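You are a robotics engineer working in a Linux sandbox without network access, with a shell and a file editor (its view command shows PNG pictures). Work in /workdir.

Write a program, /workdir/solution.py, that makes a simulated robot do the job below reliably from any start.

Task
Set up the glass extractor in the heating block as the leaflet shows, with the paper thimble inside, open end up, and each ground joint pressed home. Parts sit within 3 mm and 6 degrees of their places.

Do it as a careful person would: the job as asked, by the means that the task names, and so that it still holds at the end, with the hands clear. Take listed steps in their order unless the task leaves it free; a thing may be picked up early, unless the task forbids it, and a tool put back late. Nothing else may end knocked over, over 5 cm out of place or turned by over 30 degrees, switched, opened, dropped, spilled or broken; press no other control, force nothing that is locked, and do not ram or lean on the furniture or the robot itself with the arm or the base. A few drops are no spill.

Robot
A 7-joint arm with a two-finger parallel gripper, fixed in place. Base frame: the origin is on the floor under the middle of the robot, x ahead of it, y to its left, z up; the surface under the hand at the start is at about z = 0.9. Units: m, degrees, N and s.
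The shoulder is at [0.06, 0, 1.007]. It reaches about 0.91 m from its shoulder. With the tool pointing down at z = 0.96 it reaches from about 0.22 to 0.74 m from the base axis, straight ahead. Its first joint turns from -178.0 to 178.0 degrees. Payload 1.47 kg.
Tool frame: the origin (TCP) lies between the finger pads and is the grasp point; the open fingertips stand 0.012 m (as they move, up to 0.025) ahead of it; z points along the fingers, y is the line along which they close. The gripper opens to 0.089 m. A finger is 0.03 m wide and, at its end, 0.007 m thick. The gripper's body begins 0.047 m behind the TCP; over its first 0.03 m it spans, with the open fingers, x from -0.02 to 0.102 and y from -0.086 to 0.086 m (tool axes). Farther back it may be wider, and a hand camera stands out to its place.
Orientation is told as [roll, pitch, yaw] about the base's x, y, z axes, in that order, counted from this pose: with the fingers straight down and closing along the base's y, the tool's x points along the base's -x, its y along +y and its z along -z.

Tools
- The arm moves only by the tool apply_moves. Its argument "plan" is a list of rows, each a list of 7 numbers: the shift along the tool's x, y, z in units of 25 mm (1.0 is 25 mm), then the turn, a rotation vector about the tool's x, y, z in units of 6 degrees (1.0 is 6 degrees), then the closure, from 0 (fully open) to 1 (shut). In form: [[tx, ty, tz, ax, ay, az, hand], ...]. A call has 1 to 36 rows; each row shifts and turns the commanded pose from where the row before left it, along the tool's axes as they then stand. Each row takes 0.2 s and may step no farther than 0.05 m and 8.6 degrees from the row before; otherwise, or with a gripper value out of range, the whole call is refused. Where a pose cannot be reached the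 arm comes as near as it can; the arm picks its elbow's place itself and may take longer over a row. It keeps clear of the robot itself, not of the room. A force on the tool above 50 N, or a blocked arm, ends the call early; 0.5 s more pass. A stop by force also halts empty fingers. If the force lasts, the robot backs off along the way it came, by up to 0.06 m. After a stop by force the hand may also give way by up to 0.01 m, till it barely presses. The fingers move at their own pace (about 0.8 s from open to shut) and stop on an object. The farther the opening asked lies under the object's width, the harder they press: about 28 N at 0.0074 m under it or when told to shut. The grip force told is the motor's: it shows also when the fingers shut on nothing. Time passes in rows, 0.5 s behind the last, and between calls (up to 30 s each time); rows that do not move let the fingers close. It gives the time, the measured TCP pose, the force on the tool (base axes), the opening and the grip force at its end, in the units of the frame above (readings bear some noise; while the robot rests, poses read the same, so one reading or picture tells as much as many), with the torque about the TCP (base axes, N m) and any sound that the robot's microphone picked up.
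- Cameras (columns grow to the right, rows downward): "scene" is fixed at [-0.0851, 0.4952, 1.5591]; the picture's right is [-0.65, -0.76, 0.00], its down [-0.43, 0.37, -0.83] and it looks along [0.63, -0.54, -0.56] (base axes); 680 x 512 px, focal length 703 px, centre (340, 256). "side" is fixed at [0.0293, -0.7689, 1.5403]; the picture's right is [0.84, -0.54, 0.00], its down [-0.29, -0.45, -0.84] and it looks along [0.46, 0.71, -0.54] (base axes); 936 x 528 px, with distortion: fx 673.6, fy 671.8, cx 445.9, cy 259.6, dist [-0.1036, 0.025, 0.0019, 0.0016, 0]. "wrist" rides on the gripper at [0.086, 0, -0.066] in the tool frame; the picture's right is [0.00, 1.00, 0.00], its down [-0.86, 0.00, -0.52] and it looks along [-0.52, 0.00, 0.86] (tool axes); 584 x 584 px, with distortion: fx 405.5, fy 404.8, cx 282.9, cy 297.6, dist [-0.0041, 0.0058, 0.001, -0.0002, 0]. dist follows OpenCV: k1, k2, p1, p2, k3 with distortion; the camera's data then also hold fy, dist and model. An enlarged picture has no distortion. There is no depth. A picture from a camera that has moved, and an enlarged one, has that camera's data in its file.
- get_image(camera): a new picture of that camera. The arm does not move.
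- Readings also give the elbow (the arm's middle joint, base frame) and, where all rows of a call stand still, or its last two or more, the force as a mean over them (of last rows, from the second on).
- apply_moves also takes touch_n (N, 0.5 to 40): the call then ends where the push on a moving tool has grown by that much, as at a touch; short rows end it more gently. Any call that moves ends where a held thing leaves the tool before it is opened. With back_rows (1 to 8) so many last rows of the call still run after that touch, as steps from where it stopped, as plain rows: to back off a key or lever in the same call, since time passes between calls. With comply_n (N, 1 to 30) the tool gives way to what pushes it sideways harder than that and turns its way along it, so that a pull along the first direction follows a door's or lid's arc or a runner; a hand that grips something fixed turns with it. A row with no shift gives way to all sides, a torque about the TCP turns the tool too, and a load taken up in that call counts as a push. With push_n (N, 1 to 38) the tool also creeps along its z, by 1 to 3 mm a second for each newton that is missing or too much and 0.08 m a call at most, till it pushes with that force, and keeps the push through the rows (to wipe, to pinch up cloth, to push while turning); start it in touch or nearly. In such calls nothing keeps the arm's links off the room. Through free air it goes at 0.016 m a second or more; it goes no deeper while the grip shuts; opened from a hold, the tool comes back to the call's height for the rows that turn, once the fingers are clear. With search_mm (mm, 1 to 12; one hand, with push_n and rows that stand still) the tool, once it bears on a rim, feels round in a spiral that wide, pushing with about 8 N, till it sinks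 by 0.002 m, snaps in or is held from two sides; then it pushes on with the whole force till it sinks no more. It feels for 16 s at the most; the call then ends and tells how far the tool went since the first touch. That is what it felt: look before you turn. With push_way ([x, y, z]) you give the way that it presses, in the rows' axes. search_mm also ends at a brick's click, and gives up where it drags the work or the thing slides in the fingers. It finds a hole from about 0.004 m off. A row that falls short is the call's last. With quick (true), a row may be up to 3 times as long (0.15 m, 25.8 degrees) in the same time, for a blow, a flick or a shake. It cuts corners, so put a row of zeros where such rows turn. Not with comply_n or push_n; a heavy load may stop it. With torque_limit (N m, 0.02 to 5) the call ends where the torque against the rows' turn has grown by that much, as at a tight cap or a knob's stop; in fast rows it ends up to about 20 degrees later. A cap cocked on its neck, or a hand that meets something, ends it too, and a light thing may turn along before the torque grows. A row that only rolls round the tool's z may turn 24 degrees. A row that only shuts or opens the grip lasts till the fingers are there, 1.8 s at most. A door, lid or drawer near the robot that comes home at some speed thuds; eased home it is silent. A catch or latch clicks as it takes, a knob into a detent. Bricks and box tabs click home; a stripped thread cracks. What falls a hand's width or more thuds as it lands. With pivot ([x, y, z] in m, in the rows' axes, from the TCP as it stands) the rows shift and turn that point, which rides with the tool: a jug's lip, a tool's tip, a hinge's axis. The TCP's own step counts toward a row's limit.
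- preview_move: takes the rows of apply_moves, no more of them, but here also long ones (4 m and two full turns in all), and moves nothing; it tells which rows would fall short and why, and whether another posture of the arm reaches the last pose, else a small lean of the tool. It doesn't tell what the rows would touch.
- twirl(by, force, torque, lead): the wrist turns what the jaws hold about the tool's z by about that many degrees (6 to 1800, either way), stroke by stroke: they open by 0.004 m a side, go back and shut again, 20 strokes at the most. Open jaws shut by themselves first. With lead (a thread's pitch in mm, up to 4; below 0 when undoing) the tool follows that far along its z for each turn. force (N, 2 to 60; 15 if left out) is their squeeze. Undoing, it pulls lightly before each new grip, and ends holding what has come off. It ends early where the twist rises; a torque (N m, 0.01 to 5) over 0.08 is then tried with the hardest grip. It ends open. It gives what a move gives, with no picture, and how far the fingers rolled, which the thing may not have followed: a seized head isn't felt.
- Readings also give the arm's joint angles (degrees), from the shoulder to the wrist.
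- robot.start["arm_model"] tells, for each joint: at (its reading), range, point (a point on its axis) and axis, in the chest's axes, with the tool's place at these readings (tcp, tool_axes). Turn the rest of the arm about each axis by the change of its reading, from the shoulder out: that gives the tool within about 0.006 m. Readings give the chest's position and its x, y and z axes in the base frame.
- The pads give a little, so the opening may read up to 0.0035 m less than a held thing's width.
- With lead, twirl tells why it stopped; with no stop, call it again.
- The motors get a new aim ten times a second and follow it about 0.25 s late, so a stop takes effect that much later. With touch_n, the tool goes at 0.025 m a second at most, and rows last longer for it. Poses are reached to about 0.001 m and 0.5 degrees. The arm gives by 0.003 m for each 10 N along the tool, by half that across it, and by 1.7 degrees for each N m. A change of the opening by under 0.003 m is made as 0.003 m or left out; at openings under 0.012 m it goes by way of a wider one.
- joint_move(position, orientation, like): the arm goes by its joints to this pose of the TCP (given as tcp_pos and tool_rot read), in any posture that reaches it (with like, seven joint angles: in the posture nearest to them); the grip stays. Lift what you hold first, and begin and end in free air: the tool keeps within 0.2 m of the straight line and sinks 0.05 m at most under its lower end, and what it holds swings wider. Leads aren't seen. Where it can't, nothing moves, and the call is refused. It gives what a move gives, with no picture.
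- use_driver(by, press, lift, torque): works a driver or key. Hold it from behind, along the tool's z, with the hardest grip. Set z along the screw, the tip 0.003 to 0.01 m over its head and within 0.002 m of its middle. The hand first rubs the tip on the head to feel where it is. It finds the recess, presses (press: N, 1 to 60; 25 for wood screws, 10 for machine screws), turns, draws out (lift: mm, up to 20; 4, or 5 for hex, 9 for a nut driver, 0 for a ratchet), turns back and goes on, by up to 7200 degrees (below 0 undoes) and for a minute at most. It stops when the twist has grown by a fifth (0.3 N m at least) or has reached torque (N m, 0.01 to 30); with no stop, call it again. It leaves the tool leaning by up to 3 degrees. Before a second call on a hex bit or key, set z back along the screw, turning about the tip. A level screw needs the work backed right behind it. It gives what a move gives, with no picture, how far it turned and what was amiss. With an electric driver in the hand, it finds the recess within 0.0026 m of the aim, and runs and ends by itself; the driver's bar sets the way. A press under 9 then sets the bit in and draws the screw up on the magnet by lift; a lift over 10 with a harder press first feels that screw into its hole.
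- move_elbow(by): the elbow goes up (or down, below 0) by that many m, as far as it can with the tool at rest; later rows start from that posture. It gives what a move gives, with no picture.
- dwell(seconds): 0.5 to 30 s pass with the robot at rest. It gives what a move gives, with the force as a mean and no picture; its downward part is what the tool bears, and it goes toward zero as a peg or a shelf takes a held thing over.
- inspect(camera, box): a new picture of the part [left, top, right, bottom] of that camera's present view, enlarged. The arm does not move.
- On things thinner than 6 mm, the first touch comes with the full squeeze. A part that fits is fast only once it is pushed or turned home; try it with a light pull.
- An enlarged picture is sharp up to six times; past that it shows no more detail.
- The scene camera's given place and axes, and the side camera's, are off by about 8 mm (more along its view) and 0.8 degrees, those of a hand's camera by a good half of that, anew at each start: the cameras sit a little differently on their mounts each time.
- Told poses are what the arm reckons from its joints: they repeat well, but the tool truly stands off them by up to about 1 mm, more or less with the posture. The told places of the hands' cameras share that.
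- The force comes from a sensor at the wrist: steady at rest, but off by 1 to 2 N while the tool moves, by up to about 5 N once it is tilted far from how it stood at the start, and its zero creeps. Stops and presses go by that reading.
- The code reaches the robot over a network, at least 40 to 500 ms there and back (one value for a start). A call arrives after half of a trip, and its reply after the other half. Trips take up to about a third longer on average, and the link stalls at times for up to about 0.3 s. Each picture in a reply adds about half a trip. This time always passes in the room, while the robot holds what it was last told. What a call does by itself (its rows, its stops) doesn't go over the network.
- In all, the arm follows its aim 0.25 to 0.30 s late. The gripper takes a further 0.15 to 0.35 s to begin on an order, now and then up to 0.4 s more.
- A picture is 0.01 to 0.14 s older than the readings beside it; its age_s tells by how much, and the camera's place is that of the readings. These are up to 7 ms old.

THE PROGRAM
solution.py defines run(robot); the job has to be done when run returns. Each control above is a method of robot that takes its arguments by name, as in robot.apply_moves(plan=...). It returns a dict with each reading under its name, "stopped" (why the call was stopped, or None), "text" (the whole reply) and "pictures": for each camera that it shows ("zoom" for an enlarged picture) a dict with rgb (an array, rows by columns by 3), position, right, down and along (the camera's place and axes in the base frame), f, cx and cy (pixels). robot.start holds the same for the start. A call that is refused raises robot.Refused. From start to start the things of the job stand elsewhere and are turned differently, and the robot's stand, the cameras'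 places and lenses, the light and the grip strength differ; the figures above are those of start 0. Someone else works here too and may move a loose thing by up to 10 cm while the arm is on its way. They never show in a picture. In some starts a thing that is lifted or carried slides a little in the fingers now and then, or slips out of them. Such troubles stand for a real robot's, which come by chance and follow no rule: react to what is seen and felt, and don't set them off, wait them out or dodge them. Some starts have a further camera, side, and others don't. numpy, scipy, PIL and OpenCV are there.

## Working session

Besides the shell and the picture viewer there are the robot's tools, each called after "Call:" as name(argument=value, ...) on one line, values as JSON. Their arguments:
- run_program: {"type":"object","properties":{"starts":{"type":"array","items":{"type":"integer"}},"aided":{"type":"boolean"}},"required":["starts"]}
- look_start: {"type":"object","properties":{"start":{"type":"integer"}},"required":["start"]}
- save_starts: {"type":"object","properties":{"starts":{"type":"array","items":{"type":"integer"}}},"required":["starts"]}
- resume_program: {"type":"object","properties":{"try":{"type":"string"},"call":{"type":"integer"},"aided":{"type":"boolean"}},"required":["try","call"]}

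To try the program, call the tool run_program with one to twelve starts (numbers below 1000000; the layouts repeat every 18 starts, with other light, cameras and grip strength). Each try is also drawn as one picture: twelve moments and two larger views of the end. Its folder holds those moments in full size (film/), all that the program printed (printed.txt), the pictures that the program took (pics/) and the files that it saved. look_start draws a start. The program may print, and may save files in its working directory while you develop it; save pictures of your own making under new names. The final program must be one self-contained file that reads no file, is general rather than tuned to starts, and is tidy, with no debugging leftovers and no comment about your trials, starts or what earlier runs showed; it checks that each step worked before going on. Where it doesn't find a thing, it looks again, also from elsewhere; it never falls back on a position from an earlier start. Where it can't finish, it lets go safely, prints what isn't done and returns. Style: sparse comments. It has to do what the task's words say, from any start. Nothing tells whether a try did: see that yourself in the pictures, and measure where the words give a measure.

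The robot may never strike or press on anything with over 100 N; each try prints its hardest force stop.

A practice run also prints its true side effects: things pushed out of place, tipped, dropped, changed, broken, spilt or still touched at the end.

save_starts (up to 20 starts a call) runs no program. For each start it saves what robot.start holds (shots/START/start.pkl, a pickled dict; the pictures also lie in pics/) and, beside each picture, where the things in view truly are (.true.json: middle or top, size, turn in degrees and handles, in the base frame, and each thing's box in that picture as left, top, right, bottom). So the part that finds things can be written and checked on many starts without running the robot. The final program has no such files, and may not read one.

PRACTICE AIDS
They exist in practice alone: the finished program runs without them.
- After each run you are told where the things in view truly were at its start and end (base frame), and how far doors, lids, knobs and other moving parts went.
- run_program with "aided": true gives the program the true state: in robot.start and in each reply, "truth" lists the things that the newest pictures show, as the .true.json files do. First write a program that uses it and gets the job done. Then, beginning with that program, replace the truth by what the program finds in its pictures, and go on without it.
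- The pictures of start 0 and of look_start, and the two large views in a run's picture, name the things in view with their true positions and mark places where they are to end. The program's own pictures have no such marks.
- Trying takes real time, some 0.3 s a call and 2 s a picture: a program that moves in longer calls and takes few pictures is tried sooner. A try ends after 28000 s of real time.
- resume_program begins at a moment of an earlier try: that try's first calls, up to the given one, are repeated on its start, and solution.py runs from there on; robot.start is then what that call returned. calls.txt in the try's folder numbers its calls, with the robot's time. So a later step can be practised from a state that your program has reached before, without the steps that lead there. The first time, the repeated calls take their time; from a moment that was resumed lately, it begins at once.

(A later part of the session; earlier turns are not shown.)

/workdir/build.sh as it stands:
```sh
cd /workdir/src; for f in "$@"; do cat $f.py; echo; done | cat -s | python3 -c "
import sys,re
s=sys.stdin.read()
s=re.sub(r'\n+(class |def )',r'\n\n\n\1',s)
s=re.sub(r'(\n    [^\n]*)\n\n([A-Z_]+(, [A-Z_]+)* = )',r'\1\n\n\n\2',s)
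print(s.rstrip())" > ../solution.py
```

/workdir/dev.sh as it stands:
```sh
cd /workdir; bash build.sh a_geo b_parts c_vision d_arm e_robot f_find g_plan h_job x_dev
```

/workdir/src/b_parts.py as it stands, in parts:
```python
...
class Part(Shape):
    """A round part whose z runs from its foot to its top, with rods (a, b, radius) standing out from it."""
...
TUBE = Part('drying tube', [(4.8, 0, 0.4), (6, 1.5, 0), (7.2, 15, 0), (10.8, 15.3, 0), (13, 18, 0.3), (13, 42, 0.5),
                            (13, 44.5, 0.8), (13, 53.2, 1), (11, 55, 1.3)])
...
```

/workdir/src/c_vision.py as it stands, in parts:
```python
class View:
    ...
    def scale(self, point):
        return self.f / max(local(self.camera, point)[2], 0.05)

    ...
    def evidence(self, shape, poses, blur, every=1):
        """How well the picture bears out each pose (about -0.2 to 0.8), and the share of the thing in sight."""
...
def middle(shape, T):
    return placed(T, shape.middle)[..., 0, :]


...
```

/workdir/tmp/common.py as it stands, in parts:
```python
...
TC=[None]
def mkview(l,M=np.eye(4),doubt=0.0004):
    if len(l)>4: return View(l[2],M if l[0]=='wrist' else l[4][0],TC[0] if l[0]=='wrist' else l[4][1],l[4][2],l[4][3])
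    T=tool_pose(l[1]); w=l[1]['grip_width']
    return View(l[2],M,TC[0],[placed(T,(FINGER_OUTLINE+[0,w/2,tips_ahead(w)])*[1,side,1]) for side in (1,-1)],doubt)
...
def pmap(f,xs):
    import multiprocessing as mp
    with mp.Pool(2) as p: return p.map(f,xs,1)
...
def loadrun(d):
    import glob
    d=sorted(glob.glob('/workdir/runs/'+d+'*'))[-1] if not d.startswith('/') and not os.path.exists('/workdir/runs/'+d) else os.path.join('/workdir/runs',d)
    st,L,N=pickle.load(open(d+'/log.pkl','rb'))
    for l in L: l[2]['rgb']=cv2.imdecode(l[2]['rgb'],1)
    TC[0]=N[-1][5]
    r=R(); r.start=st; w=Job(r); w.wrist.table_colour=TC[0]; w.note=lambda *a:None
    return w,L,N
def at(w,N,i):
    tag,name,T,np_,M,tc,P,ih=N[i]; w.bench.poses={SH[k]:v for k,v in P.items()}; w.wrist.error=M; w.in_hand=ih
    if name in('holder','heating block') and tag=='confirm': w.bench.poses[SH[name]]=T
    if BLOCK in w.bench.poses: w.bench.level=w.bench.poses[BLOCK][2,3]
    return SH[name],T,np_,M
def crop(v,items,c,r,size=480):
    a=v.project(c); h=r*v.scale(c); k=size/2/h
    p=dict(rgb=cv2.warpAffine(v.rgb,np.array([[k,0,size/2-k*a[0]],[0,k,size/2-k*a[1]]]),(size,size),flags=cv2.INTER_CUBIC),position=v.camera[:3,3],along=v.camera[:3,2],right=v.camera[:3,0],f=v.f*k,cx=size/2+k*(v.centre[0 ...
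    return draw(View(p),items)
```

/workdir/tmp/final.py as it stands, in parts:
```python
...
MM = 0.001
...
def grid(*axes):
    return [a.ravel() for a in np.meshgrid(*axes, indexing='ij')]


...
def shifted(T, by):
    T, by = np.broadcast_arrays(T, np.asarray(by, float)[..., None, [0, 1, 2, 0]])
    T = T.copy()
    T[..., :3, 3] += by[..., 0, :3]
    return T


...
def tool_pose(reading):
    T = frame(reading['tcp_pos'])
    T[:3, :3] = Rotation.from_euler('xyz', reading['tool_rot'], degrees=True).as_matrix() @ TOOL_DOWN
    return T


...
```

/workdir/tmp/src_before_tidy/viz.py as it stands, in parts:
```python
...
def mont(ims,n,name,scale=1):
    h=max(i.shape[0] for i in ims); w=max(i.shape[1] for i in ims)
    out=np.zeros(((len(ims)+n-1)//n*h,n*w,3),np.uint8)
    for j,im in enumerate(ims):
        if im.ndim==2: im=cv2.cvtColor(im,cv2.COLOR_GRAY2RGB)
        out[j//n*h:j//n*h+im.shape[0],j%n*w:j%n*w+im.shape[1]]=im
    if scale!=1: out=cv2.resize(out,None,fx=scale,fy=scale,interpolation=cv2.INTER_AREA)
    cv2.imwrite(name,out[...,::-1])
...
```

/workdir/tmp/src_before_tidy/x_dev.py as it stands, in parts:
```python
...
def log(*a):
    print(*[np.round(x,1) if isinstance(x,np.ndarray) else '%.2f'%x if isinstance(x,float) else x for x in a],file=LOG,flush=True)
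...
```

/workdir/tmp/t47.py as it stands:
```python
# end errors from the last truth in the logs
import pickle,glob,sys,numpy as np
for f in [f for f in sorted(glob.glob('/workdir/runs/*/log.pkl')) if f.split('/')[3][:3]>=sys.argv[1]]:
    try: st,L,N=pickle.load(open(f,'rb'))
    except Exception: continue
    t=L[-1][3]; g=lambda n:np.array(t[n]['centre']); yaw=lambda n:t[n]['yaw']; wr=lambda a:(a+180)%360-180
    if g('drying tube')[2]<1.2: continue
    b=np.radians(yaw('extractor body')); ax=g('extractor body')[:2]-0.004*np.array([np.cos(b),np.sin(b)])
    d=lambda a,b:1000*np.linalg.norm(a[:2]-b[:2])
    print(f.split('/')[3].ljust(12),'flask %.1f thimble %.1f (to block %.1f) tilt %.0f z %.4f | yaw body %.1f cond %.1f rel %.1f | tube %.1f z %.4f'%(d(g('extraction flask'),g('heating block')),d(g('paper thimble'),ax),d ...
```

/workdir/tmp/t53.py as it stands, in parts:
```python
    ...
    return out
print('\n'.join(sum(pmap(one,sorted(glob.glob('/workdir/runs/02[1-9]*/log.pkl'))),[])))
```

```bash
cd /workdir; python3 sm.py 026 1500; python3 tmp/t47.py 026; sed -i "s/02\[1-9\]\*/'+sys.argv[1]+'*/" tmp/t53.py; sed -i '1a import sys' tmp/t53.py; bash dev.sh; python3 tmp/t53.py 026
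```

```text
== 026_start28 9 confirm body e[0.5 -0.1 -1.4] dyaw -2.6 tilt 87.3/89 0.22 | 10 cand 6 0.42 | 11 confirm body e[0.5 0.1 -0.8] dyaw -2.4 tilt 87.1/89 0.22 | 12 confirm body e[82.2 537.9 1.8] dyaw -77.1 tilt 83.4/89 -0.01 | 13 confirm body e[109.2 -388.2 0.7] dyaw -75.7 tilt 85.0/89 0.00 | 14 confirm body e[105.8 -486.1 1.5] dyaw -73.5 tilt 94.2/89 -0.00 | 15 cand 6 0.42 | 16 confirm body e[0.5 1. -0.2] dyaw -0.7 tilt 89.1/89 0.23 | 17 confirm body e[105. -376. 5.3] dyaw 109.2 tilt 93.5/89 0.02 | 18 confirm body e[90.3 30.7 44.1] dyaw 54.9 tilt 84.2/89 -0.05 | 19 confirm body e[89.6 649.6 -2.2] dyaw 120.2 tilt 94.9/89 0.07 | 20 cand 1 0.35 | 21 confirm body e[0.5 -0. -1.6] dyaw -2.2 tilt 87.8/89 0.22 | 22 confirm body e[27.7 -484.5 6.9] dyaw -91.6 tilt 95.3/89 -0.04 | 23 cand 3 0.36 | 24 confirm body e[0.5 0.7 -0.2] dyaw -2.1 tilt 87.6/89 0.23 | 25 confirm body e[28. -484.7 6.6] dyaw -91.7 tilt 95.2/89 -0.04 | 26 cand 6 0.41 | 27 confirm body e[0.4 -0.1 -1.6] dyaw -2.6 tilt 87.2/89 0.22 | 28 confirm body e[-206.9 444. 6.] dyaw 125.7 tilt 86.4/89 -0.06 | 29 confirm body e[104.1 -381.5 5.6] dyaw -91.7 tilt 95.1/89 0.02 | 30 confirm body e[352.6 391.5 5.3] dyaw 135.8 tilt 95.1/89 0.04 | 31 cand 6 0.42 | 32 confirm body e[0.9 0.2 0.4] dyaw -0.3 tilt 89.6/89 0.23 | 33 confirm body e[-229.1 413.2 4.8] dyaw -116.3 tilt 93.2/89 -0.04 | 34 confirm body e[104.2 -381.2 4.8] dyaw -89.6 tilt 94.3/89 0.01 | 46 confirm body e[-1.6 0.6 -1.3] dyaw -1.5 tilt 89.5/89 0.27 | 47 mv body a75^ s117 w41 c6.7 tight |
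== 026_start29 23 mv body a75^ s117 w41 c2.7 |  #149 z 1.0839 F [0.1, 0.2, 0.4] M [-0.03, 0.02, 0.0] w 0.0120 2.30 stopped in row 5: the held thing left the tool; the commanded pose is now the measured one | 31 trouble block the extractor body slipped out of the fingers | 49 mv cond a75^ s64 w38 c3.6 | 53 lower condenser 19.71 | 55 lower condenser 6.02 | 68 held tube e[-5. -2.2 -3.4] tilt 0.9/0 0.09 0.23 [-0.4 0.1 0.3] [-4. 0.9 -3.5] [-0.4 -1. 0.] | 69 held tube e[-5. -1.1 -3.3] tilt 0.3/1 0.22 0.23 [-0.1 0. 0.] [0.4 0. -0.5] [0.1 0.4 0.] | 70 lower tube 11.24 | 71 held tube e[-5.3 -1.1 -3.1] tilt 0.2/1 0.20 0.20 [-0.1 0. 0.4] [-0. -0. 1.6] [0. 0.2 0.] | 72 lower tube 11.65 | 73 lower tube 11.75 | 74 lower tube 11.85 | 75 lower tube 12.15 | peak MB 285 cpu 117
== 026_start30 9 confirm body e[-0.8 0.5 -1.6] dyaw -0.1 tilt 88.8/89 0.25 | 10 cand 374 0.44 | 11 confirm body e[-106.8 -353.5 -4.8] dyaw -58.4 tilt 93.8/89 0.07 | 12 confirm body e[-1. 0.3 -1.] dyaw 0.3 tilt 89.2/89 0.28 | 24 confirm body e[0.6 -0.6 -3.6] dyaw -3.4 tilt 87.8/89 0.25 | 25 cand 372 0.46 | 26 confirm body e[-107.3 -354.7 -6.1] dyaw -70.2 tilt 97.9/89 0.11 | 27 confirm body e[-0.9 0.3 -1.1] dyaw 0.2 tilt 89.1/89 0.28 | 28 mv body a75^ s117 w41 c2.6 | 47 mv cond a60^ s68 w38 c3.8 |  REFUSED joint_move it found no way there; nothing moved [-26.7, -21.2, -4.8, 148.9, -31.4, 5.5, -53.3] [-36. -11. -5. 150. -46. -25. 31.] [0.4919, -0.2303, 1.0317] [0.512, -0.235, 1.027] | peak MB 292 cpu 131
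== 026_start31 6 survey body e[-27.7 -260.5 2.3] dyaw 21.4 tilt 86.2/89 0.40 | 9 confirm body e[-34.4 -272.5 -2.2] dyaw 20.6 tilt 94.0/89 0.14 | 10 cand 268 0.39 | 11 confirm body e[-51.6 -285. -1.] dyaw 28.4 tilt 85.7/89 0.05 | 12 confirm body e[-33.4 -106.9 -1.1] dyaw -148.1 tilt 92.4/89 0.06 | 13 confirm body e[-340.1 706.2 -3.9] dyaw -136.8 tilt 84.6/89 -0.04 | 20 confirm flask e[-114.8 -58. -14.1] tilt 91.6/0 0.14 | 21 confirm flask e[-121.1 -58.4 -15.4] tilt 90.6/0 0.08 | 22 cand 0 0.49 | 30 mv body a90^ s112 w41 c2.9 | 49 mv cond a75^ s64 w38 c5.5 | peak MB 306 cpu 126
== 026_start32 15 confirm flask e[-2.3 -21.3 -15.3] tilt 95.1/0 0.19 | 19 hover flask e[-2.3 0.9 -0.2] 0.24 | 24 mv body a60^ s129 w41 c4.9 | 43 mv cond a90v s6 w29 c6.0 | 49 mv cond a90v s118 w22 c7.0 | peak MB 300 cpu 114
== 026_start33  #61 jm like off 27 [-28. 0. 8. 78. -0. 104. 156.] [-54.6, 0.4, 35.3, 77.7, -0.1, 103.7, 156.5] None | 22 mv body a75^ s117 w41 c5.4 tight |  #104 z 0.9904 F [0.1, 0.3, -0.2] M [-0.04, -0.01, -0.01] w 0.0288 0.80 stopped in row 5: the held thing left the tool; the commanded pose is now the measured one | 24 trouble block the extractor body slipped out of the fingers | 29 mv body a105v s105 w41 c7.6 | 35 mv body a75v s117 w41 c2.7 | 54 mv cond a90v s58 w38 c3.9 | 60 mv cond a75v s123 w22 c6.8 |  #336 z 1.0866 F [0.3, 0.6, -0.1] M [-0.08, 0.04, 0.0] w 0.0000 21.00 stopped in row 5: the held thing left the tool; the commanded pose is now the measured one | 69 trouble block the condenser slipped out of the fingers | peak MB 275 cpu 136
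== 026_start34 22 mv body a75v s117 w41 c3.0 | 41 mv cond a60^ s68 w38 c4.3 | peak MB 279 cpu 101
== 026_start35 6 survey body e[-368. 179.4 -0.5] dyaw 110.6 tilt 85.8/89 0.40 | 9 confirm body e[-361.9 206.4 6.9] dyaw -66.6 tilt 98.1/89 -0.02 | 10 cand 6 0.41 | 24 mv body a75v s117 w41 c3.3 | 43 mv cond a90v s58 w38 c4.5 | 49 mv cond a75^ s64 w38 c4.9 |  #340 jm like off 101 [8. -6. -2. 125. -27. -32. 23.] [-93.4, -36.1, 69.8, 115.6, -49.2, -54.6, 78.4] None | peak MB 302 cpu 122
026_start28  flask 0.0 thimble 0.9 (to block 0.0) tilt 0 z 1.0410 | yaw body 0.0 cond 0.0 rel 0.0 | tube 0.0 z 1.2070
026_start29  flask 0.0 thimble 0.2 (to block 0.0) tilt 0 z 1.0410 | yaw body 1.0 cond -1.0 rel -2.0 | tube 0.0 z 1.2070
026_start30  flask 1.0 thimble 0.5 (to block 1.0) tilt 0 z 1.0410 | yaw body 0.0 cond 1.0 rel 1.0 | tube 1.0 z 1.2070
026_start31  flask 1.0 thimble 0.8 (to block 0.0) tilt 0 z 1.0410 | yaw body 1.0 cond 1.0 rel 0.0 | tube 1.0 z 1.2070
026_start32  flask 1.0 thimble 1.7 (to block 2.2) tilt 0 z 1.0410 | yaw body 1.0 cond 1.0 rel 0.0 | tube 1.0 z 1.2070
026_start33  flask 1.4 thimble 1.5 (to block 2.2) tilt 0 z 1.0410 | yaw body 0.0 cond -1.0 rel -1.0 | tube 1.4 z 1.2070
026_start34  flask 0.0 thimble 0.7 (to block 0.0) tilt 0 z 1.0410 | yaw body 1.0 cond 1.0 rel 0.0 | tube 0.0 z 1.2070
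026_start35  flask 0.0 thimble 1.5 (to block 1.4) tilt 0 z 1.0410 | yaw body 0.0 cond 0.0 rel 0.0 | tube 0.0 z 1.2070
026_start28  off [-0.    0.49] |0.5|  rim-belief [-0.02 -0.05]  rel-belief [-0.01 -0.23]  tilt at release [0. 0.] grip 0 z 1.055
026_start29  off [-0.52 -0.45] |0.8|  rim-belief [-0.16  0.49]  rel-belief [0.59 0.08]  tilt at release [-0.2  0.3] grip 2 z 1.056
026_start30  off [ 0.25 -0.04] |0.3|  rim-belief [0.14 0.1 ]  rel-belief [ 0.07 -0.1 ]  tilt at release [-0.1  0. ] grip 0 z 1.055
026_start31  off [-0.86 -0.72] |1.1|  rim-belief [-0.13 -0.44]  rel-belief [0.06 0.12]  tilt at release [-0.1 -0. ] grip 0 z 1.056
026_start32  off [1.9  0.27] |1.9|  rim-belief [ 0.21 -0.44]  rel-belief [ 0.58 -1.5 ]  tilt at release [-0.2 -0.1] grip 1 z 1.054
026_start33  off [1.09 1.35] |1.8|  rim-belief [-0.   -0.39]  rel-belief [ 0.22 -0.14]  tilt at release [-0.1  0. ] grip 0 z 1.057
026_start34  off [0.07 0.7 ] |0.8|  rim-belief [ 0.18 -0.11]  rel-belief [-0.07 -1.15]  tilt at release [0.2 0.1] grip 0 z 1.056
026_start35  off [1.07 0.59] |1.2|  rim-belief [-0.08  0.04]  rel-belief [-0.36  0.57]  tilt at release [-0.  0.] grip 60 z 1.056
```

View /workdir/runs/026_start28/film.png

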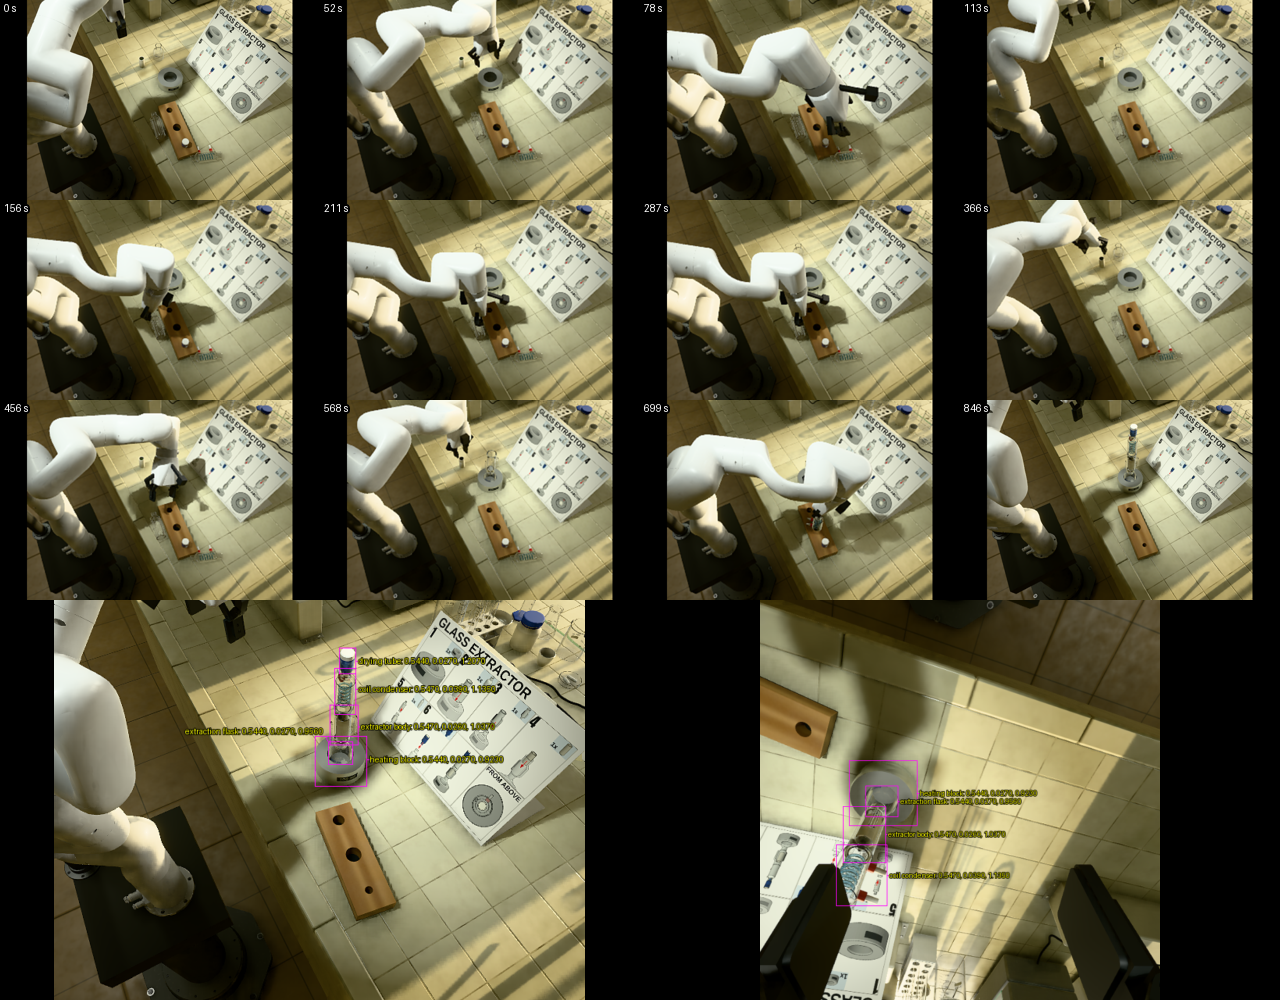

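```bash
cd /workdir; sed -n '/^49 /,$p' runs/026_start29/log.txt | cut -c1-230; echo; grep -B6 -A6 "like off 101" runs/026_start35/log.txt | cut -c1-200; grep -n -E "^(33[7-9]|34[0-3])" runs/026_start35/calls.txt | cut -c1-330; cat tmp/v.py tmp/common.py
```

```text
49 t392 p103 move condenser  a75^ s64 w38 c3.6 to [ 0.55  -0.229  0.914]
50 t400 p104 hover condenser e[-1.7  0.9 -3.1] dyaw -1.3 tilt 89.3/90 0.83
   #264 z 0.9393 F [0.0, -0.3, 0.5] M [0.06, -0.01, 0.0] w 0.0381 27.70
51 t407 p107 held condenser e[-1.9  0.8 -2.5] dyaw -0.4 tilt 90.0/90 0.64 0.63 [ 0.8 -0.5 -0.6] [ 0.7  0.  -0.8] [-0.3 -0.6 -0. ]
52 t417 p110 held condenser e[-1.9  2.4 -0.7] dyaw 16.8 tilt 0.4/0 0.61 0.64 [ 0.1 -0.2  0.2] [-0.2 -0.5  0.1] [-0.4 -0.3  0. ]
53 t422 p110 lower condenser  19.71 [0. 0. 0.]
54 t424 p113 held condenser e[-1.6  3.1 -1.1] dyaw 16.7 tilt 0.0/0 0.61 0.65 [-0.1 -0.1  0.4] [-0.6  0.   1.3] [-0.3 -0.1 -0. ]
55 t429 p113 lower condenser  6.02 [0. 0. 0.]
56 t449 p117 confirm condenser e[-1.3  0.1  0.4] dyaw 0.1 tilt 0.0/0 0.81
57 t449 p117 move condenser  a0v s127 w22 c1.7 to [0.468 0.011 1.075]
58 t460 p118 hover condenser e[-1.3  0.1  0.4] dyaw 0.1 tilt 0.0/0 0.78
   #307 z 1.0405 F [0.4, -0.2, 0.7] M [0.05, 0.07, 0.01] w 0.0216 27.70
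59 t472 p121 held condenser e[-1.4 -0.9 -0.2] dyaw -0.1 tilt 0.2/0 0.69 0.70 [ 0.  -0.1 -0.2] [-0.8 -1.6 -0.6] [-0.   0.1 -0. ]
60 t477 p121 lower condenser  1.34 [0. 0. 0.]
61 t497 p125 confirm condenser e[-1.2  0.1 -1.6] dyaw -0.1 tilt 0.0/0 0.87
62 t497 p125 move condenser  a0v s127 w22 c1.3 to [0.468 0.011 1.075]
63 t507 p126 hover condenser e[-1.2  0.1 -1.6] dyaw -0.1 tilt 0.0/0 0.73
   #336 z 1.2030 F [0.2, -0.3, 0.6] M [0.06, 0.04, 0.02] w 0.0216 28.00
   #338 push_n=22 z 1.2014 F [0.2, -0.3, 19.8] M [0.05, 0.05, 0.01] w 0.0216 27.70 heard: snap
64 t537 p130 confirm condenser e[-0.7  0.  -0.6] dyaw -0.5 tilt 0.0/0 0.88
65 t550 p132 confirm tube e[-1.2  1.   0.4] tilt 0.0/0 0.50
66 t550 p132 move tube  a0v s52 w26 c1.5 to [0.468 0.011 1.179]
67 t559 p133 hover tube e[-1.2  1.   0.4] tilt 0.0/0 0.55
   #367 z 0.9733 F [0.0, -0.5, 0.6] M [0.09, 0.0, 0.0] w 0.0255 27.40
68 t571 p136 held tube e[-5.  -2.2 -3.4] tilt 0.9/0 0.09 0.23 [-0.4  0.1  0.3] [-4.   0.9 -3.5] [-0.4 -1.   0. ]
69 t574 p139 held tube e[-5.  -1.1 -3.3] tilt 0.3/1 0.22 0.23 [-0.1  0.   0. ] [ 0.4  0.  -0.5] [0.1 0.4 0. ]
70 t578 p139 lower tube  11.24 [0. 0. 0.]
71 t580 p142 held tube e[-5.3 -1.1 -3.1] tilt 0.2/1 0.20 0.20 [-0.1  0.   0.4] [-0.  -0.   1.6] [0.  0.2 0. ]
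72 t584 p142 lower tube  11.65 [0. 0. 0.]
73 t588 p142 lower tube  11.75 [2. 0. 0.]
74 t592 p142 lower tube  11.85 [0.6 1.9 0. ]
75 t596 p142 lower tube  12.15 [-1.6  1.2  0. ]
76 t600 p142 lower tube  -1.65 [-1.6 -1.2  0. ]
   #401 push_n=22 z 1.2311 F [-1.2, -0.9, 19.9] M [0.03, 0.21, 0.02] w 0.0255 28.00 heard: snap
77 t618 p144 confirm tube e[-1.1 -0.1 -0.6] tilt 0.0/0 0.59
peak MB 285 cpu 117

56 t551 p116 hover condenser e[ 0.9 -0.4  0.2] dyaw 0.2 tilt 0.0/0 0.46
   #312 z 1.0418 F [-1.2, -0.9, 0.1] M [0.06, -0.13, 0.15] w 0.0215 27.90
57 t565 p119 held condenser e[ 0.9  0.8 -0.7] dyaw -0.1 tilt 0.2/0 0.58 0.58 [ 0.3 -0.4 -0.5] [ 0.5 -0.4 -0.8] [-0.2 -0.1  0. ]
58 t572 p119 lower condenser  0.95 [0. 0. 0.]
59 t597 p123 confirm condenser e[ 1.3  0.4 -1.8] dyaw -0.1 tilt 0.0/0 0.74
60 t597 p123 move condenser  a90^ s118 w22 c1.7 to [0.647 0.152 1.075]
   #340 jm like off 101 [  8.  -6.  -2. 125. -27. -32.  23.] [-93.4, -36.1, 69.8, 115.6, -49.2, -54.6, 78.4] None
61 t621 p124 hover condenser e[ 1.3  0.4 -1.8] dyaw -0.1 tilt 0.0/0 0.30
   #350 z 1.1928 F [0.6, 1.4, -1.4] M [0.07, -0.2, -0.19] w 0.0215 28.00
   #352 push_n=22 z 1.1912 F [0.3, 1.3, 17.1] M [0.14, -0.31, -0.18] w 0.0215 28.10 heard: snap
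62 t656 p128 confirm condenser e[ 0.6 -0.5 -0.8] dyaw 0.4 tilt 0.0/0 0.71
63 t668 p130 confirm tube e[0.7 0.1 0.2] tilt 0.0/0 0.51
64 t668 p130 move tube  a30^ s57 w26 c1.8 to [0.647 0.152 1.179]
337:337 604.0 s joint_move
338:338 605.8 s joint_move
339:339 607.9 s joint_move
340:340 611.0 s joint_move
341:341 613.3 s joint_move
342:342 614.7 s joint_move
343:343 616.0 s joint_move
exec(open('tmp/common.py').read())
w,L,N=loadrun(sys.argv[1]); ims=[]
for a in sys.argv[2:]:
    i,_,k=a.partition(':'); s,T,n,M=at(w,N,int(i))
    for l in L[n-int(k or 1):n]: ims.append(draw(mkview(l,M),[(s,T)]))
mont(ims,min(len(ims),4),'tmp/a.png',min(1,2.7/min(len(ims),4)))
import os; os.environ['OPENBLAS_NUM_THREADS']='1'
for f in ['a_geo','b_parts','c_vision','d_arm','e_robot','dbg']+['f_find','g_plan','h_job']: exec(open(f'/workdir/src/{f}.py').read())
exec(open('/workdir/src/x_collect.py').read().split('class Spy')[0])
cv2.setNumThreads(1)
np.set_printoptions(precision=2,suppress=True,linewidth=170)
TC=[None]
def mkview(l,M=np.eye(4),doubt=0.0004):
    if len(l)>4: return View(l[2],M if l[0]=='wrist' else l[4][0],TC[0] if l[0]=='wrist' else l[4][1],l[4][2],l[4][3])
    T=tool_pose(l[1]); w=l[1]['grip_width']
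    return View(l[2],M,TC[0],[placed(T,(FINGER_OUTLINE+[0,w/2,tips_ahead(w)])*[1,side,1]) for side in (1,-1)],doubt)
def load(n):
    st,L=pickle.load(open(f'/workdir/data/{n}.pkl','rb'))
    TC[0]=np.median([View(l[2]).table_colour for l in L[:4]],0)
    return st,L,{NAMES[k]:t for k,t in L[-1][3].items() if k in NAMES}
def pmap(f,xs):
    import multiprocessing as mp
    with mp.Pool(2) as p: return p.map(f,xs,1)
class R: pass
SH={s.name:s for s in NAMES.values()}
def loadrun(d):
    import glob
    d=sorted(glob.glob('/workdir/runs/'+d+'*'))[-1] if not d.startswith('/') and not os.path.exists('/workdir/runs/'+d) else os.path.join('/workdir/runs',d)
    st,L,N=pickle.load(open(d+'/log.pkl','rb'))
    for l in L: l[2]['rgb']=cv2.imdecode(l[2]['rgb'],1)
    TC[0]=N[-1][5]
    r=R(); r.start=st; w=Job(r); w.wrist.table_colour=TC[0]; w.note=lambda *a:None
    return w,L,N
def at(w,N,i):
    tag,name,T,np_,M,tc,P,ih=N[i]; w.bench.poses={SH[k]:v for k,v in P.items()}; w.wrist.error=M; w.in_hand=ih
    if name in('holder','heating block') and tag=='confirm': w.bench.poses[SH[name]]=T
    if BLOCK in w.bench.poses: w.bench.level=w.bench.poses[BLOCK][2,3]
    return SH[name],T,np_,M
def crop(v,items,c,r,size=480):
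    a=v.project(c); h=r*v.scale(c); k=size/2/h
    p=dict(rgb=cv2.warpAffine(v.rgb,np.array([[k,0,size/2-k*a[0]],[0,k,size/2-k*a[1]]]),(size,size),flags=cv2.INTER_CUBIC),position=v.camera[:3,3],along=v.camera[:3,2],right=v.camera[:3,0],f=v.f*k,cx=size/2+k*(v.centre[0]-a[0])+.5,cy=size/2+k*(v.centre[1]-a[1])+.5)
    return draw(View(p),items)
```

```bash
cd /workdir; python3 tmp/v.py 026_start29 68:3; cp tmp/a.png tmp/b.png; python3 tmp/v.py 026_start28 9:2 16:2
```

```text
(no output)
```

View /workdir/tmp/b.png

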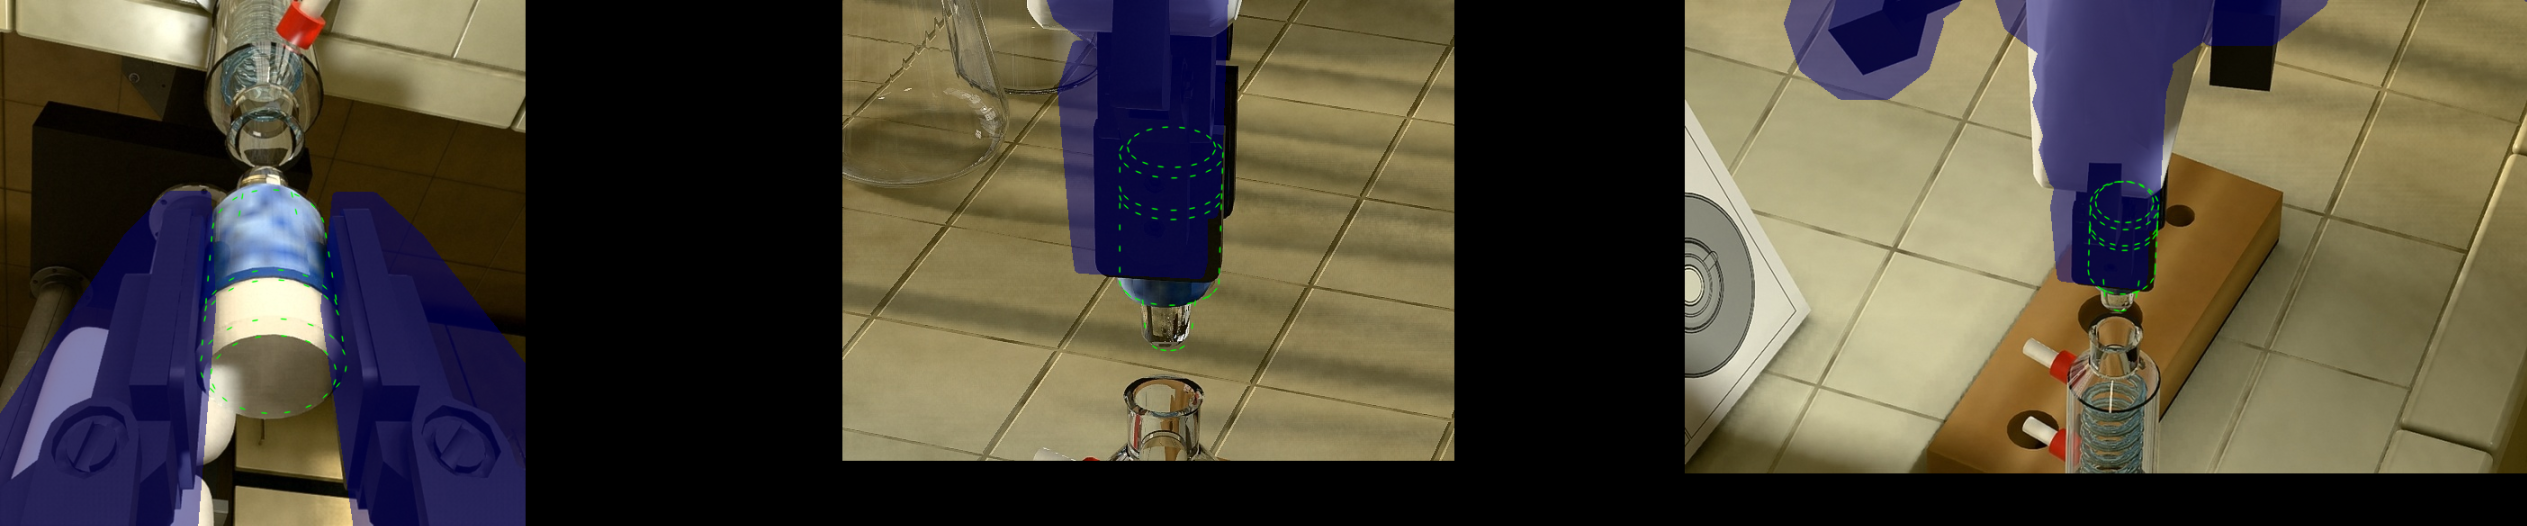

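View /workdir/tmp/a.png

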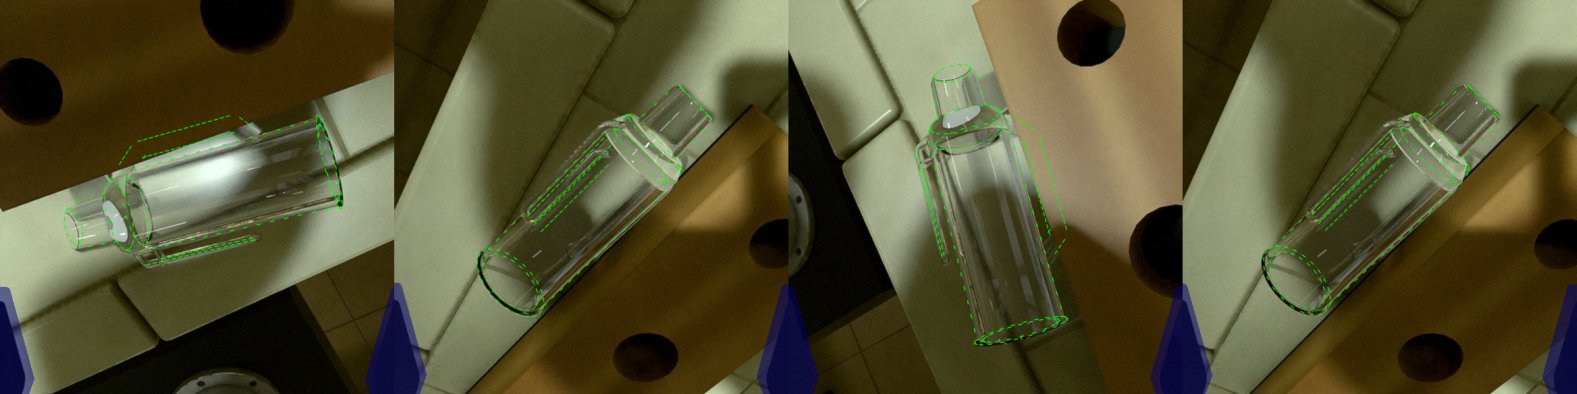

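```bash
cd /workdir; cat tmp/t57.py | head -40; cat > tmp/t60.py <<'EOF'
exec(open('tmp/common.py').read())
import glob
ims=[]
for run in sorted(glob.glob('/workdir/runs/026*/log.pkl')):
    w,L,N=loadrun(os.path.dirname(run))
    i=[i for i,x in enumerate(N) if x[0]=='held' and x[1]=='drying tube'][0]
    s,T,n,M=at(w,N,i); nf=len([k for k in w.robot.start['pictures']])
    ls=[l for l in L[n-3:n] if l[0]=='wrist']; l=ls[-1]; T=tool_pose(l[1])@w.in_hand
    v=mkview(l,M); ims.append(crop(v,[(TUBE,T)],middle(TUBE,T),0.034,560))
mont(ims,4,'tmp/a.png',1)
EOF
python3 tmp/t60.py; grep -h "held tube" runs/02[3-6]*/log.txt | awk '{$1=$2=$3="";print}' | cut -c1-150
```

```text
exec(open('tmp/common.py').read())
import glob
def cen(s,T): return placed(T,np.array([{BODY:[0.004,0,0.06],CONDENSER:[0,0.0125,0.0595]}.get(s,s.middle[0])]))[0]
def one(run):
    w,L,N=loadrun(os.path.dirname(run)); out=[]; rng=np.random.default_rng(1)
    for i,x in enumerate(N):
        if x[0]!='held': continue
        s,T,n,M=at(w,N,i); k=1
        while L[n-k][0]!='wrist': k+=1
        w.reading=L[n-1][1]; tool=w.tool
        t=L[n-1][3][[k for k,v in NAMES.items() if v is s][0]]
        if np.linalg.norm(cen(s,T)-t['centre'])>0.0025: continue
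        V=[mkview(l,M) for l in L[n-k:n]]
        jaws=tool[:3,1]
        for kind in ('none','slide','pivot','big')[:4 if s.rods else 3]:
            if kind!='none' and not upright(T): continue
            P=T if kind=='none' else shifted(T,UP*rng.uniform(4,9)*MM) if kind=='slide' else twisted(T,np.r_[0,0,0,jaws*np.radians(rng.uniform(*((5,14) if kind=='pivot' else (15,30))))*rng.choice([-1,1])],tool[:3,3])
            w.views_of=lambda *a:V; w.held=s; w.in_hand=np.linalg.inv(tool)@P
            got=[]; w.note=lambda *a:got.append(a); w.gauge_held(); g=got[0]
            out.append((s.name+('' if upright(T) else ' lie'),kind,[np.linalg.norm(placed(P,d[None]*MM)[0]-T[:3,3])*1000 for d in g[5:7]],g[4]-g[3],os.path.basename(os.path.dirname(run)),i))
    return out
A=sum(pmap(one,sorted(glob.glob('/workdir/runs/02[45]*/log.pkl'))),[])
for name in sorted({a[0] for a in A}):
    B=[a for a in A if a[0]==name]
    bad=[a for a in B if a[2][1]>3 and a[2][1]>a[2][0]+1]; good=[a for a in B if a[2][0]>3 and a[2][1]<3]; need=[a for a in B if a[2][0]>3]
    print(name,'n',len(B),'bad',len(bad),np.sort([a[3] for a in bad])[-4:],'good',len(good),'of',len(need),np.percentile([a[3] for a in good] or [0],[0,10,25,50]),[(a[1],np.round(a[2]).tolist(),round(float(a[3]),2),a[4][2:],a[5]) for a in B if a[2][1]>3 and a[3]>0.08][:7])
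   held tube e[ 0.2 -0.3 0. ] tilt 0.1/0 0.53 0.53 [-0.1 -0.1 -0.3] [-0.4 -0.5 -0.4] [-0.1 0.1 -0. ]
   held tube e[ 0.2 -0. 0.4] tilt 0.3/0 0.43 0.42 [ 0.3 -0. -0.1] [-0.3 0. -1.4] [-0. -0.1 0. ]
   held tube e[-0.3 -0.6 0.3] tilt 0.2/0 0.09 0.28 [ 0. -0.4 0.8] [ 0.7 -7.5 -16.7] [-0.2 -0. 0. ]
   held tube e[ 1. 0.2 -0.7] tilt 0.3/0 0.41 0.45 [ 0.2 0.1 -0. ] [ 0.8 -0.8 0.3] [ 0.1 -0.1 -0. ]
   held tube e[0.7 0.9 0.7] tilt 0.6/0 0.21 0.22 [0.3 0.2 0.5] [ 0.5 -0.2 0.6] [ 0.2 -0.4 0. ]
   held tube e[ 0.1 -1.3 -0.5] tilt 0.3/0 0.68 0.70 [-0. 0.2 0.6] [-0.6 0.4 1.2] [ 0.2 0. -0. ]
   held tube e[ 0.3 1. -0.3] tilt 0.4/1 0.27 0.40 [ 0.1 0.1 -0.3] [ 8. 10.8 6. ] [ 0.1 -0.1 -0. ]
   held tube e[ 0.6 -0.5 0.4] tilt 0.3/0 0.38 0.38 [-0. -0.4 0.3] [-0.4 0.1 1.1] [-0.2 0. -0. ]
   held tube e[0.4 0.6 0.4] tilt 0.3/0 0.22 0.33 [ 0.2 -0. 0.1] [ 2. 0.5 -1.8] [-0.1 -0.3 -0. ]
   held tube e[-1. -0.4 -0.1] tilt 0.1/0 0.50 0.49 [ 0. -0. 0.2] [ 0.5 -0.6 0.3] [-0. 0. 0.]
   held tube e[-0.3 1.4 3.3] tilt 0.4/0 0.23 0.49 [ 0.4 0.3 -0.4] [-0.3 0.3 -4.3] [ 0.3 -0.4 -0. ]
   held tube e[0.4 0.1 0.4] tilt 0.5/0 0.20 0.20 [-0.2 0.1 -0.1] [-0.6 0. -0.2] [0.1 0.1 0. ]
   held tube e[-0.1 -0.1 1. ] tilt 0.5/1 0.06 0.27 [ 0.1 0.1 -0. ] [-1.6 -0.5 2.1] [ 0.1 -0. 0. ]
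   held tube e[ 0.2 -0.4 -0.4] tilt 0.6/0 0.31 0.28 [ 0.5 0.5 -0.3] [ 1.4 1.5 -0.7] [ 0.4 -0.4 0. ]
   held tube e[-0.3 -0.1 -0.4] tilt 0.4/0 0.29 0.44 [-0.1 0.2 0.2] [ 3.9 -7.5 -11.3] [ 0.2 0.1 -0. ]
   held tube e[-0.2 0. -0.2] tilt 0.4/0 -0.09 0.35 [-0. 0. 0.4] [ 7.3 -4.6 19.8] [-0. -0.1 -0. ]
   held tube e[0.7 0.9 1.4] tilt 0.7/1 0.07 0.12 [-0.8 0.5 0.4] [13.9 -7.3 -3.4] [0.4 0.7 0. ]
   held tube e[-0.5 0.6 -1.4] tilt 0.2/0 0.23 0.26 [ 0.2 -0.2 0.2] [ 0.9 -1.5 0.7] [-0.2 -0.2 -0. ]
   held tube e[-5. -2.2 -3.4] tilt 0.9/0 0.09 0.23 [-0.4 0.1 0.3] [-4. 0.9 -3.5] [-0.4 -1. 0. ]
   held tube e[-5. -1.1 -3.3] tilt 0.3/1 0.22 0.23 [-0.1 0. 0. ] [ 0.4 0. -0.5] [0.1 0.4 0. ]
   held tube e[-5.3 -1.1 -3.1] tilt 0.2/1 0.20 0.20 [-0.1 0. 0.4] [-0. -0. 1.6] [0. 0.2 0. ]
   held tube e[-0.3 -0.7 -1.1] tilt 0.3/0 0.25 0.28 [-0.9 -0.4 -0.1] [-1.6 0.4 -1.4] [-0.3 0.5 -0. ]
   held tube e[-0. -0.7 -0.4] tilt 0.4/0 0.13 0.25 [ 0.4 -0.1 -0.1] [ 1.8 0.7 -2.7] [-0.1 -0.2 -0. ]
   held tube e[-2. 0.3 -0.6] tilt 0.9/0 0.24 0.23 [-0. 0.9 -0.1] [-0.7 2. 0.1] [ 0.7 0. -0. ]
   held tube e[ 0.5 0.4 -0.1] tilt 0.1/0 0.15 0.15 [-0.1 0. 0.1] [-0.5 0. -0. ] [ 0. 0.1 -0. ]
   held tube e[-0.5 0.3 0.2] tilt 0.5/1 0.29 0.30 [-0.5 -0.3 -0.4] [-1.2 -0.3 -0.8] [-0.2 0.3 -0. ]
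   held tube e[ 1. 0. -0.6] tilt 0.3/1 0.34 0.34 [ 0. -0.1 -0.2] [-0.1 -0.1 -0.6] [ 0. -0. -0.]
```

View /workdir/tmp/a.png

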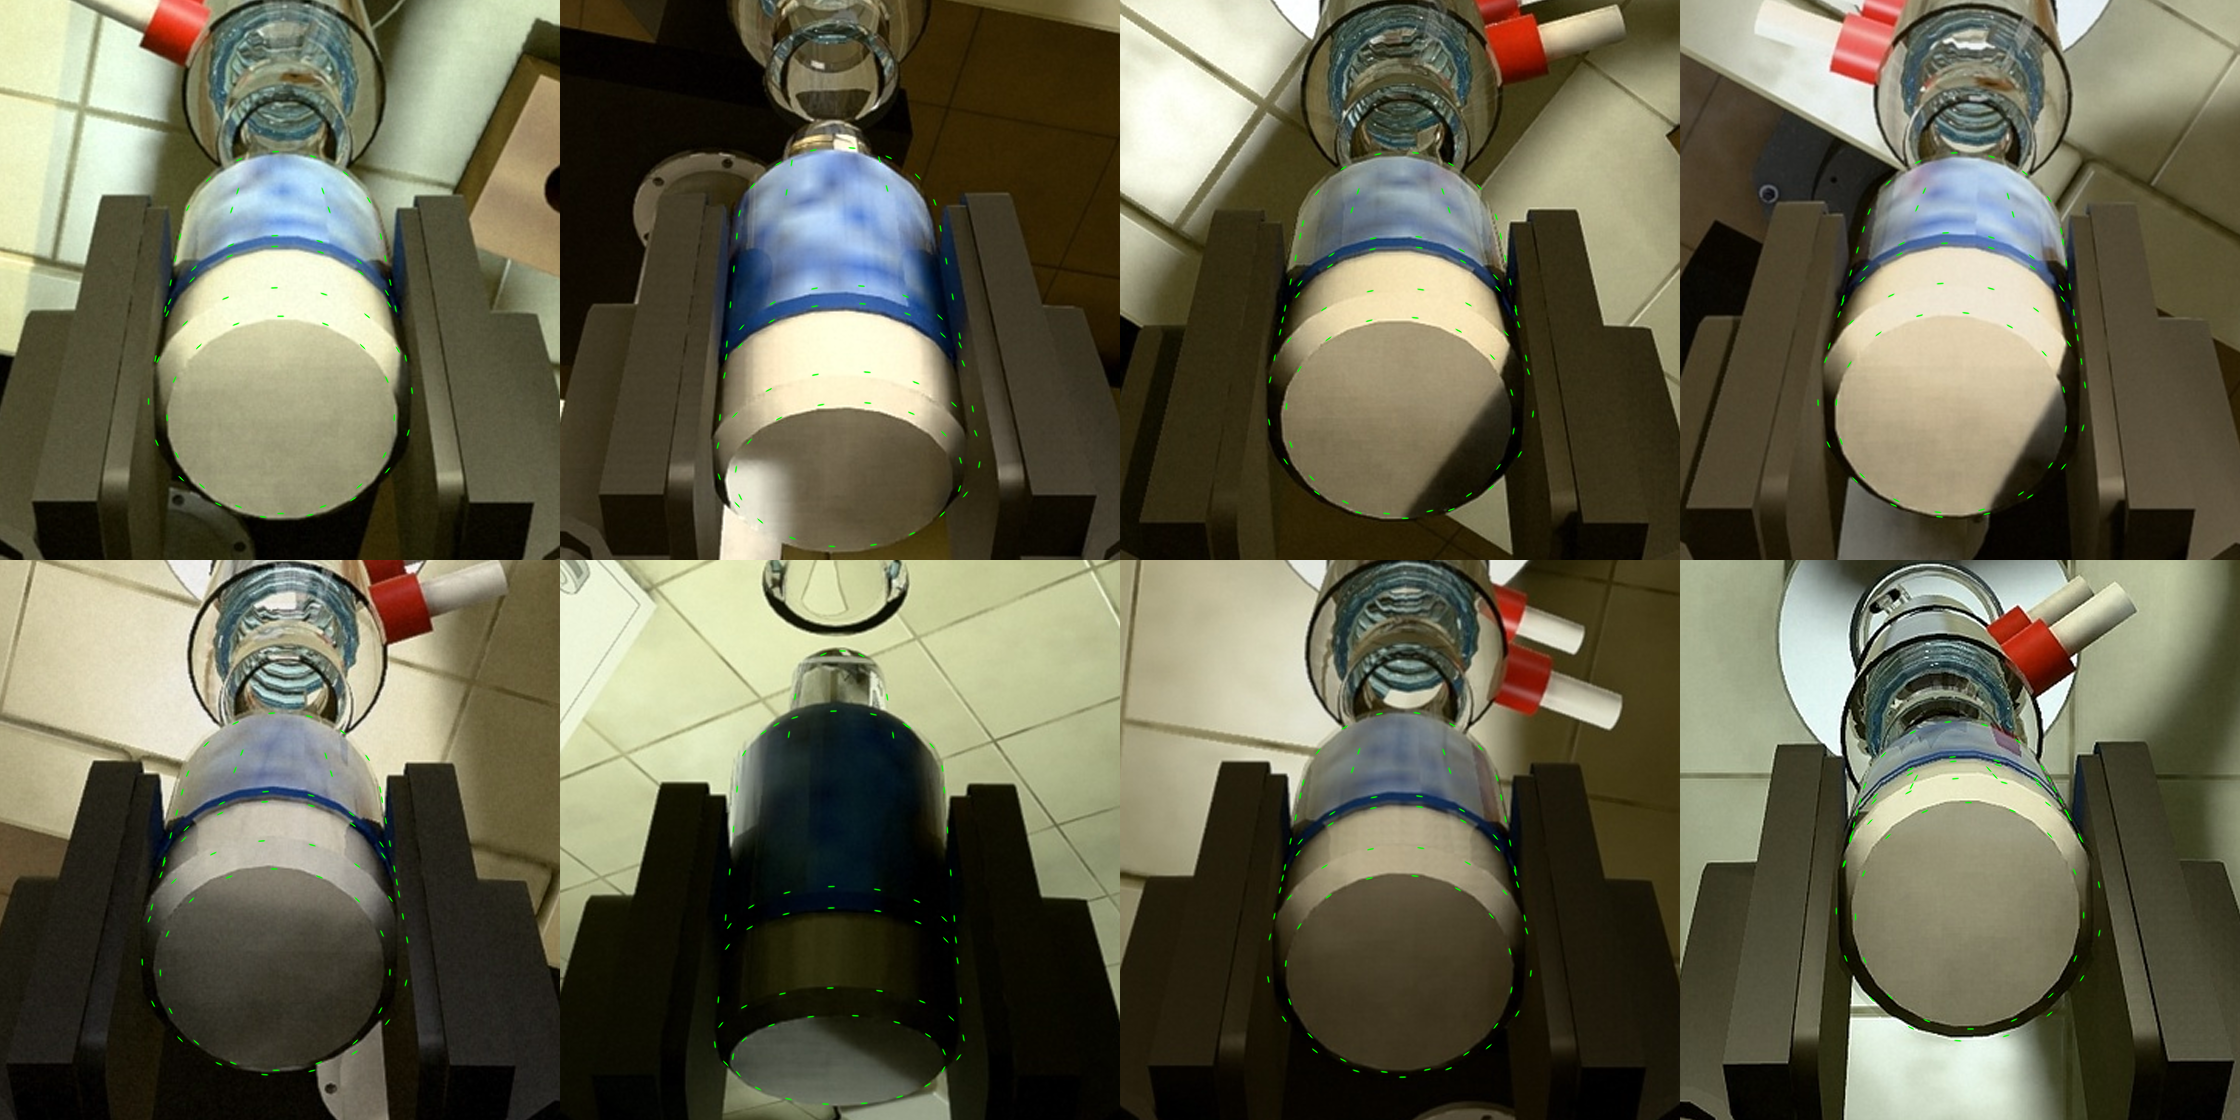

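```bash
cd /workdir; cat > tmp/t61.py <<'EOF'
exec(open('tmp/common.py').read())
import glob
def one(run):
    try: w,L,N=loadrun(os.path.dirname(run))
    except Exception: return []
    out=[]
    for i,x in enumerate(N):
        if x[1]!='drying tube' or x[0]!='held': continue
        s,T,n,M=at(w,N,i); k=1
        while L[n-k][0]!='wrist': k+=1
        l=L[n-k]; t=l[3]['drying tube']; T=tool_pose(l[1])@w.in_hand
        if np.linalg.norm(middle(TUBE,T)-t['centre'])<0.0017: out.append((l,M,T,TC[0]))
        break
    return out
D=sum(pmap(one,sorted(glob.glob('/workdir/runs/02[2-6]*/log.pkl'))),[])
V=[]
for l,M,T,tc in D: TC[0]=tc; V.append((mkview(l,M),T))
print(len(V))
def model(p):
    return Part('t',[(4.8,0,0.4),(6,1.5,0),(7.2,15,0),(p[0]-2.2,15.3,0),(p[0],p[1],0.3),(p[0],p[2],0.5),(p[0],p[3],0.8),(p[4],p[5],1),(p[6],55,1.3)])
def total(p):
    m=model(p); sc=[]
    for v,T in V:
        sh=np.c_[(*grid(*[np.arange(-12,13,2)*1e-4]*2),)]@v.camera[:3,:2].T
        sc.append(v.evidence(m,shifted(T,sh),0.3*MM*v.scale(T[:3,3]))[0].max())
    return np.mean(sc)
p=np.array([13,18,42,44.5,13,53.2,11.]); best=total(p); print(best)
for r in range(2):
    for k in range(len(p)):
        c=[p+np.eye(len(p))[k]*d for d in (-0.6,-0.4,-0.2,-0.1,0.1,0.2,0.4)]
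        s=pmap(total,c)
        if max(s)>best: best=max(s); p=c[np.argmax(s)]
    print(p,best)
EOF
time python3 tmp/t61.py
```

```text
28
0.17923558922905158
[12.8 17.6 42.  44.4 12.9 53.  11. ] 0.18703175697803667
[12.7 17.7 41.9 44.2 12.8 53.  11. ] 0.18784069716828294
real	0m10.152s
user	0m14.531s
sys	0m2.126s
```

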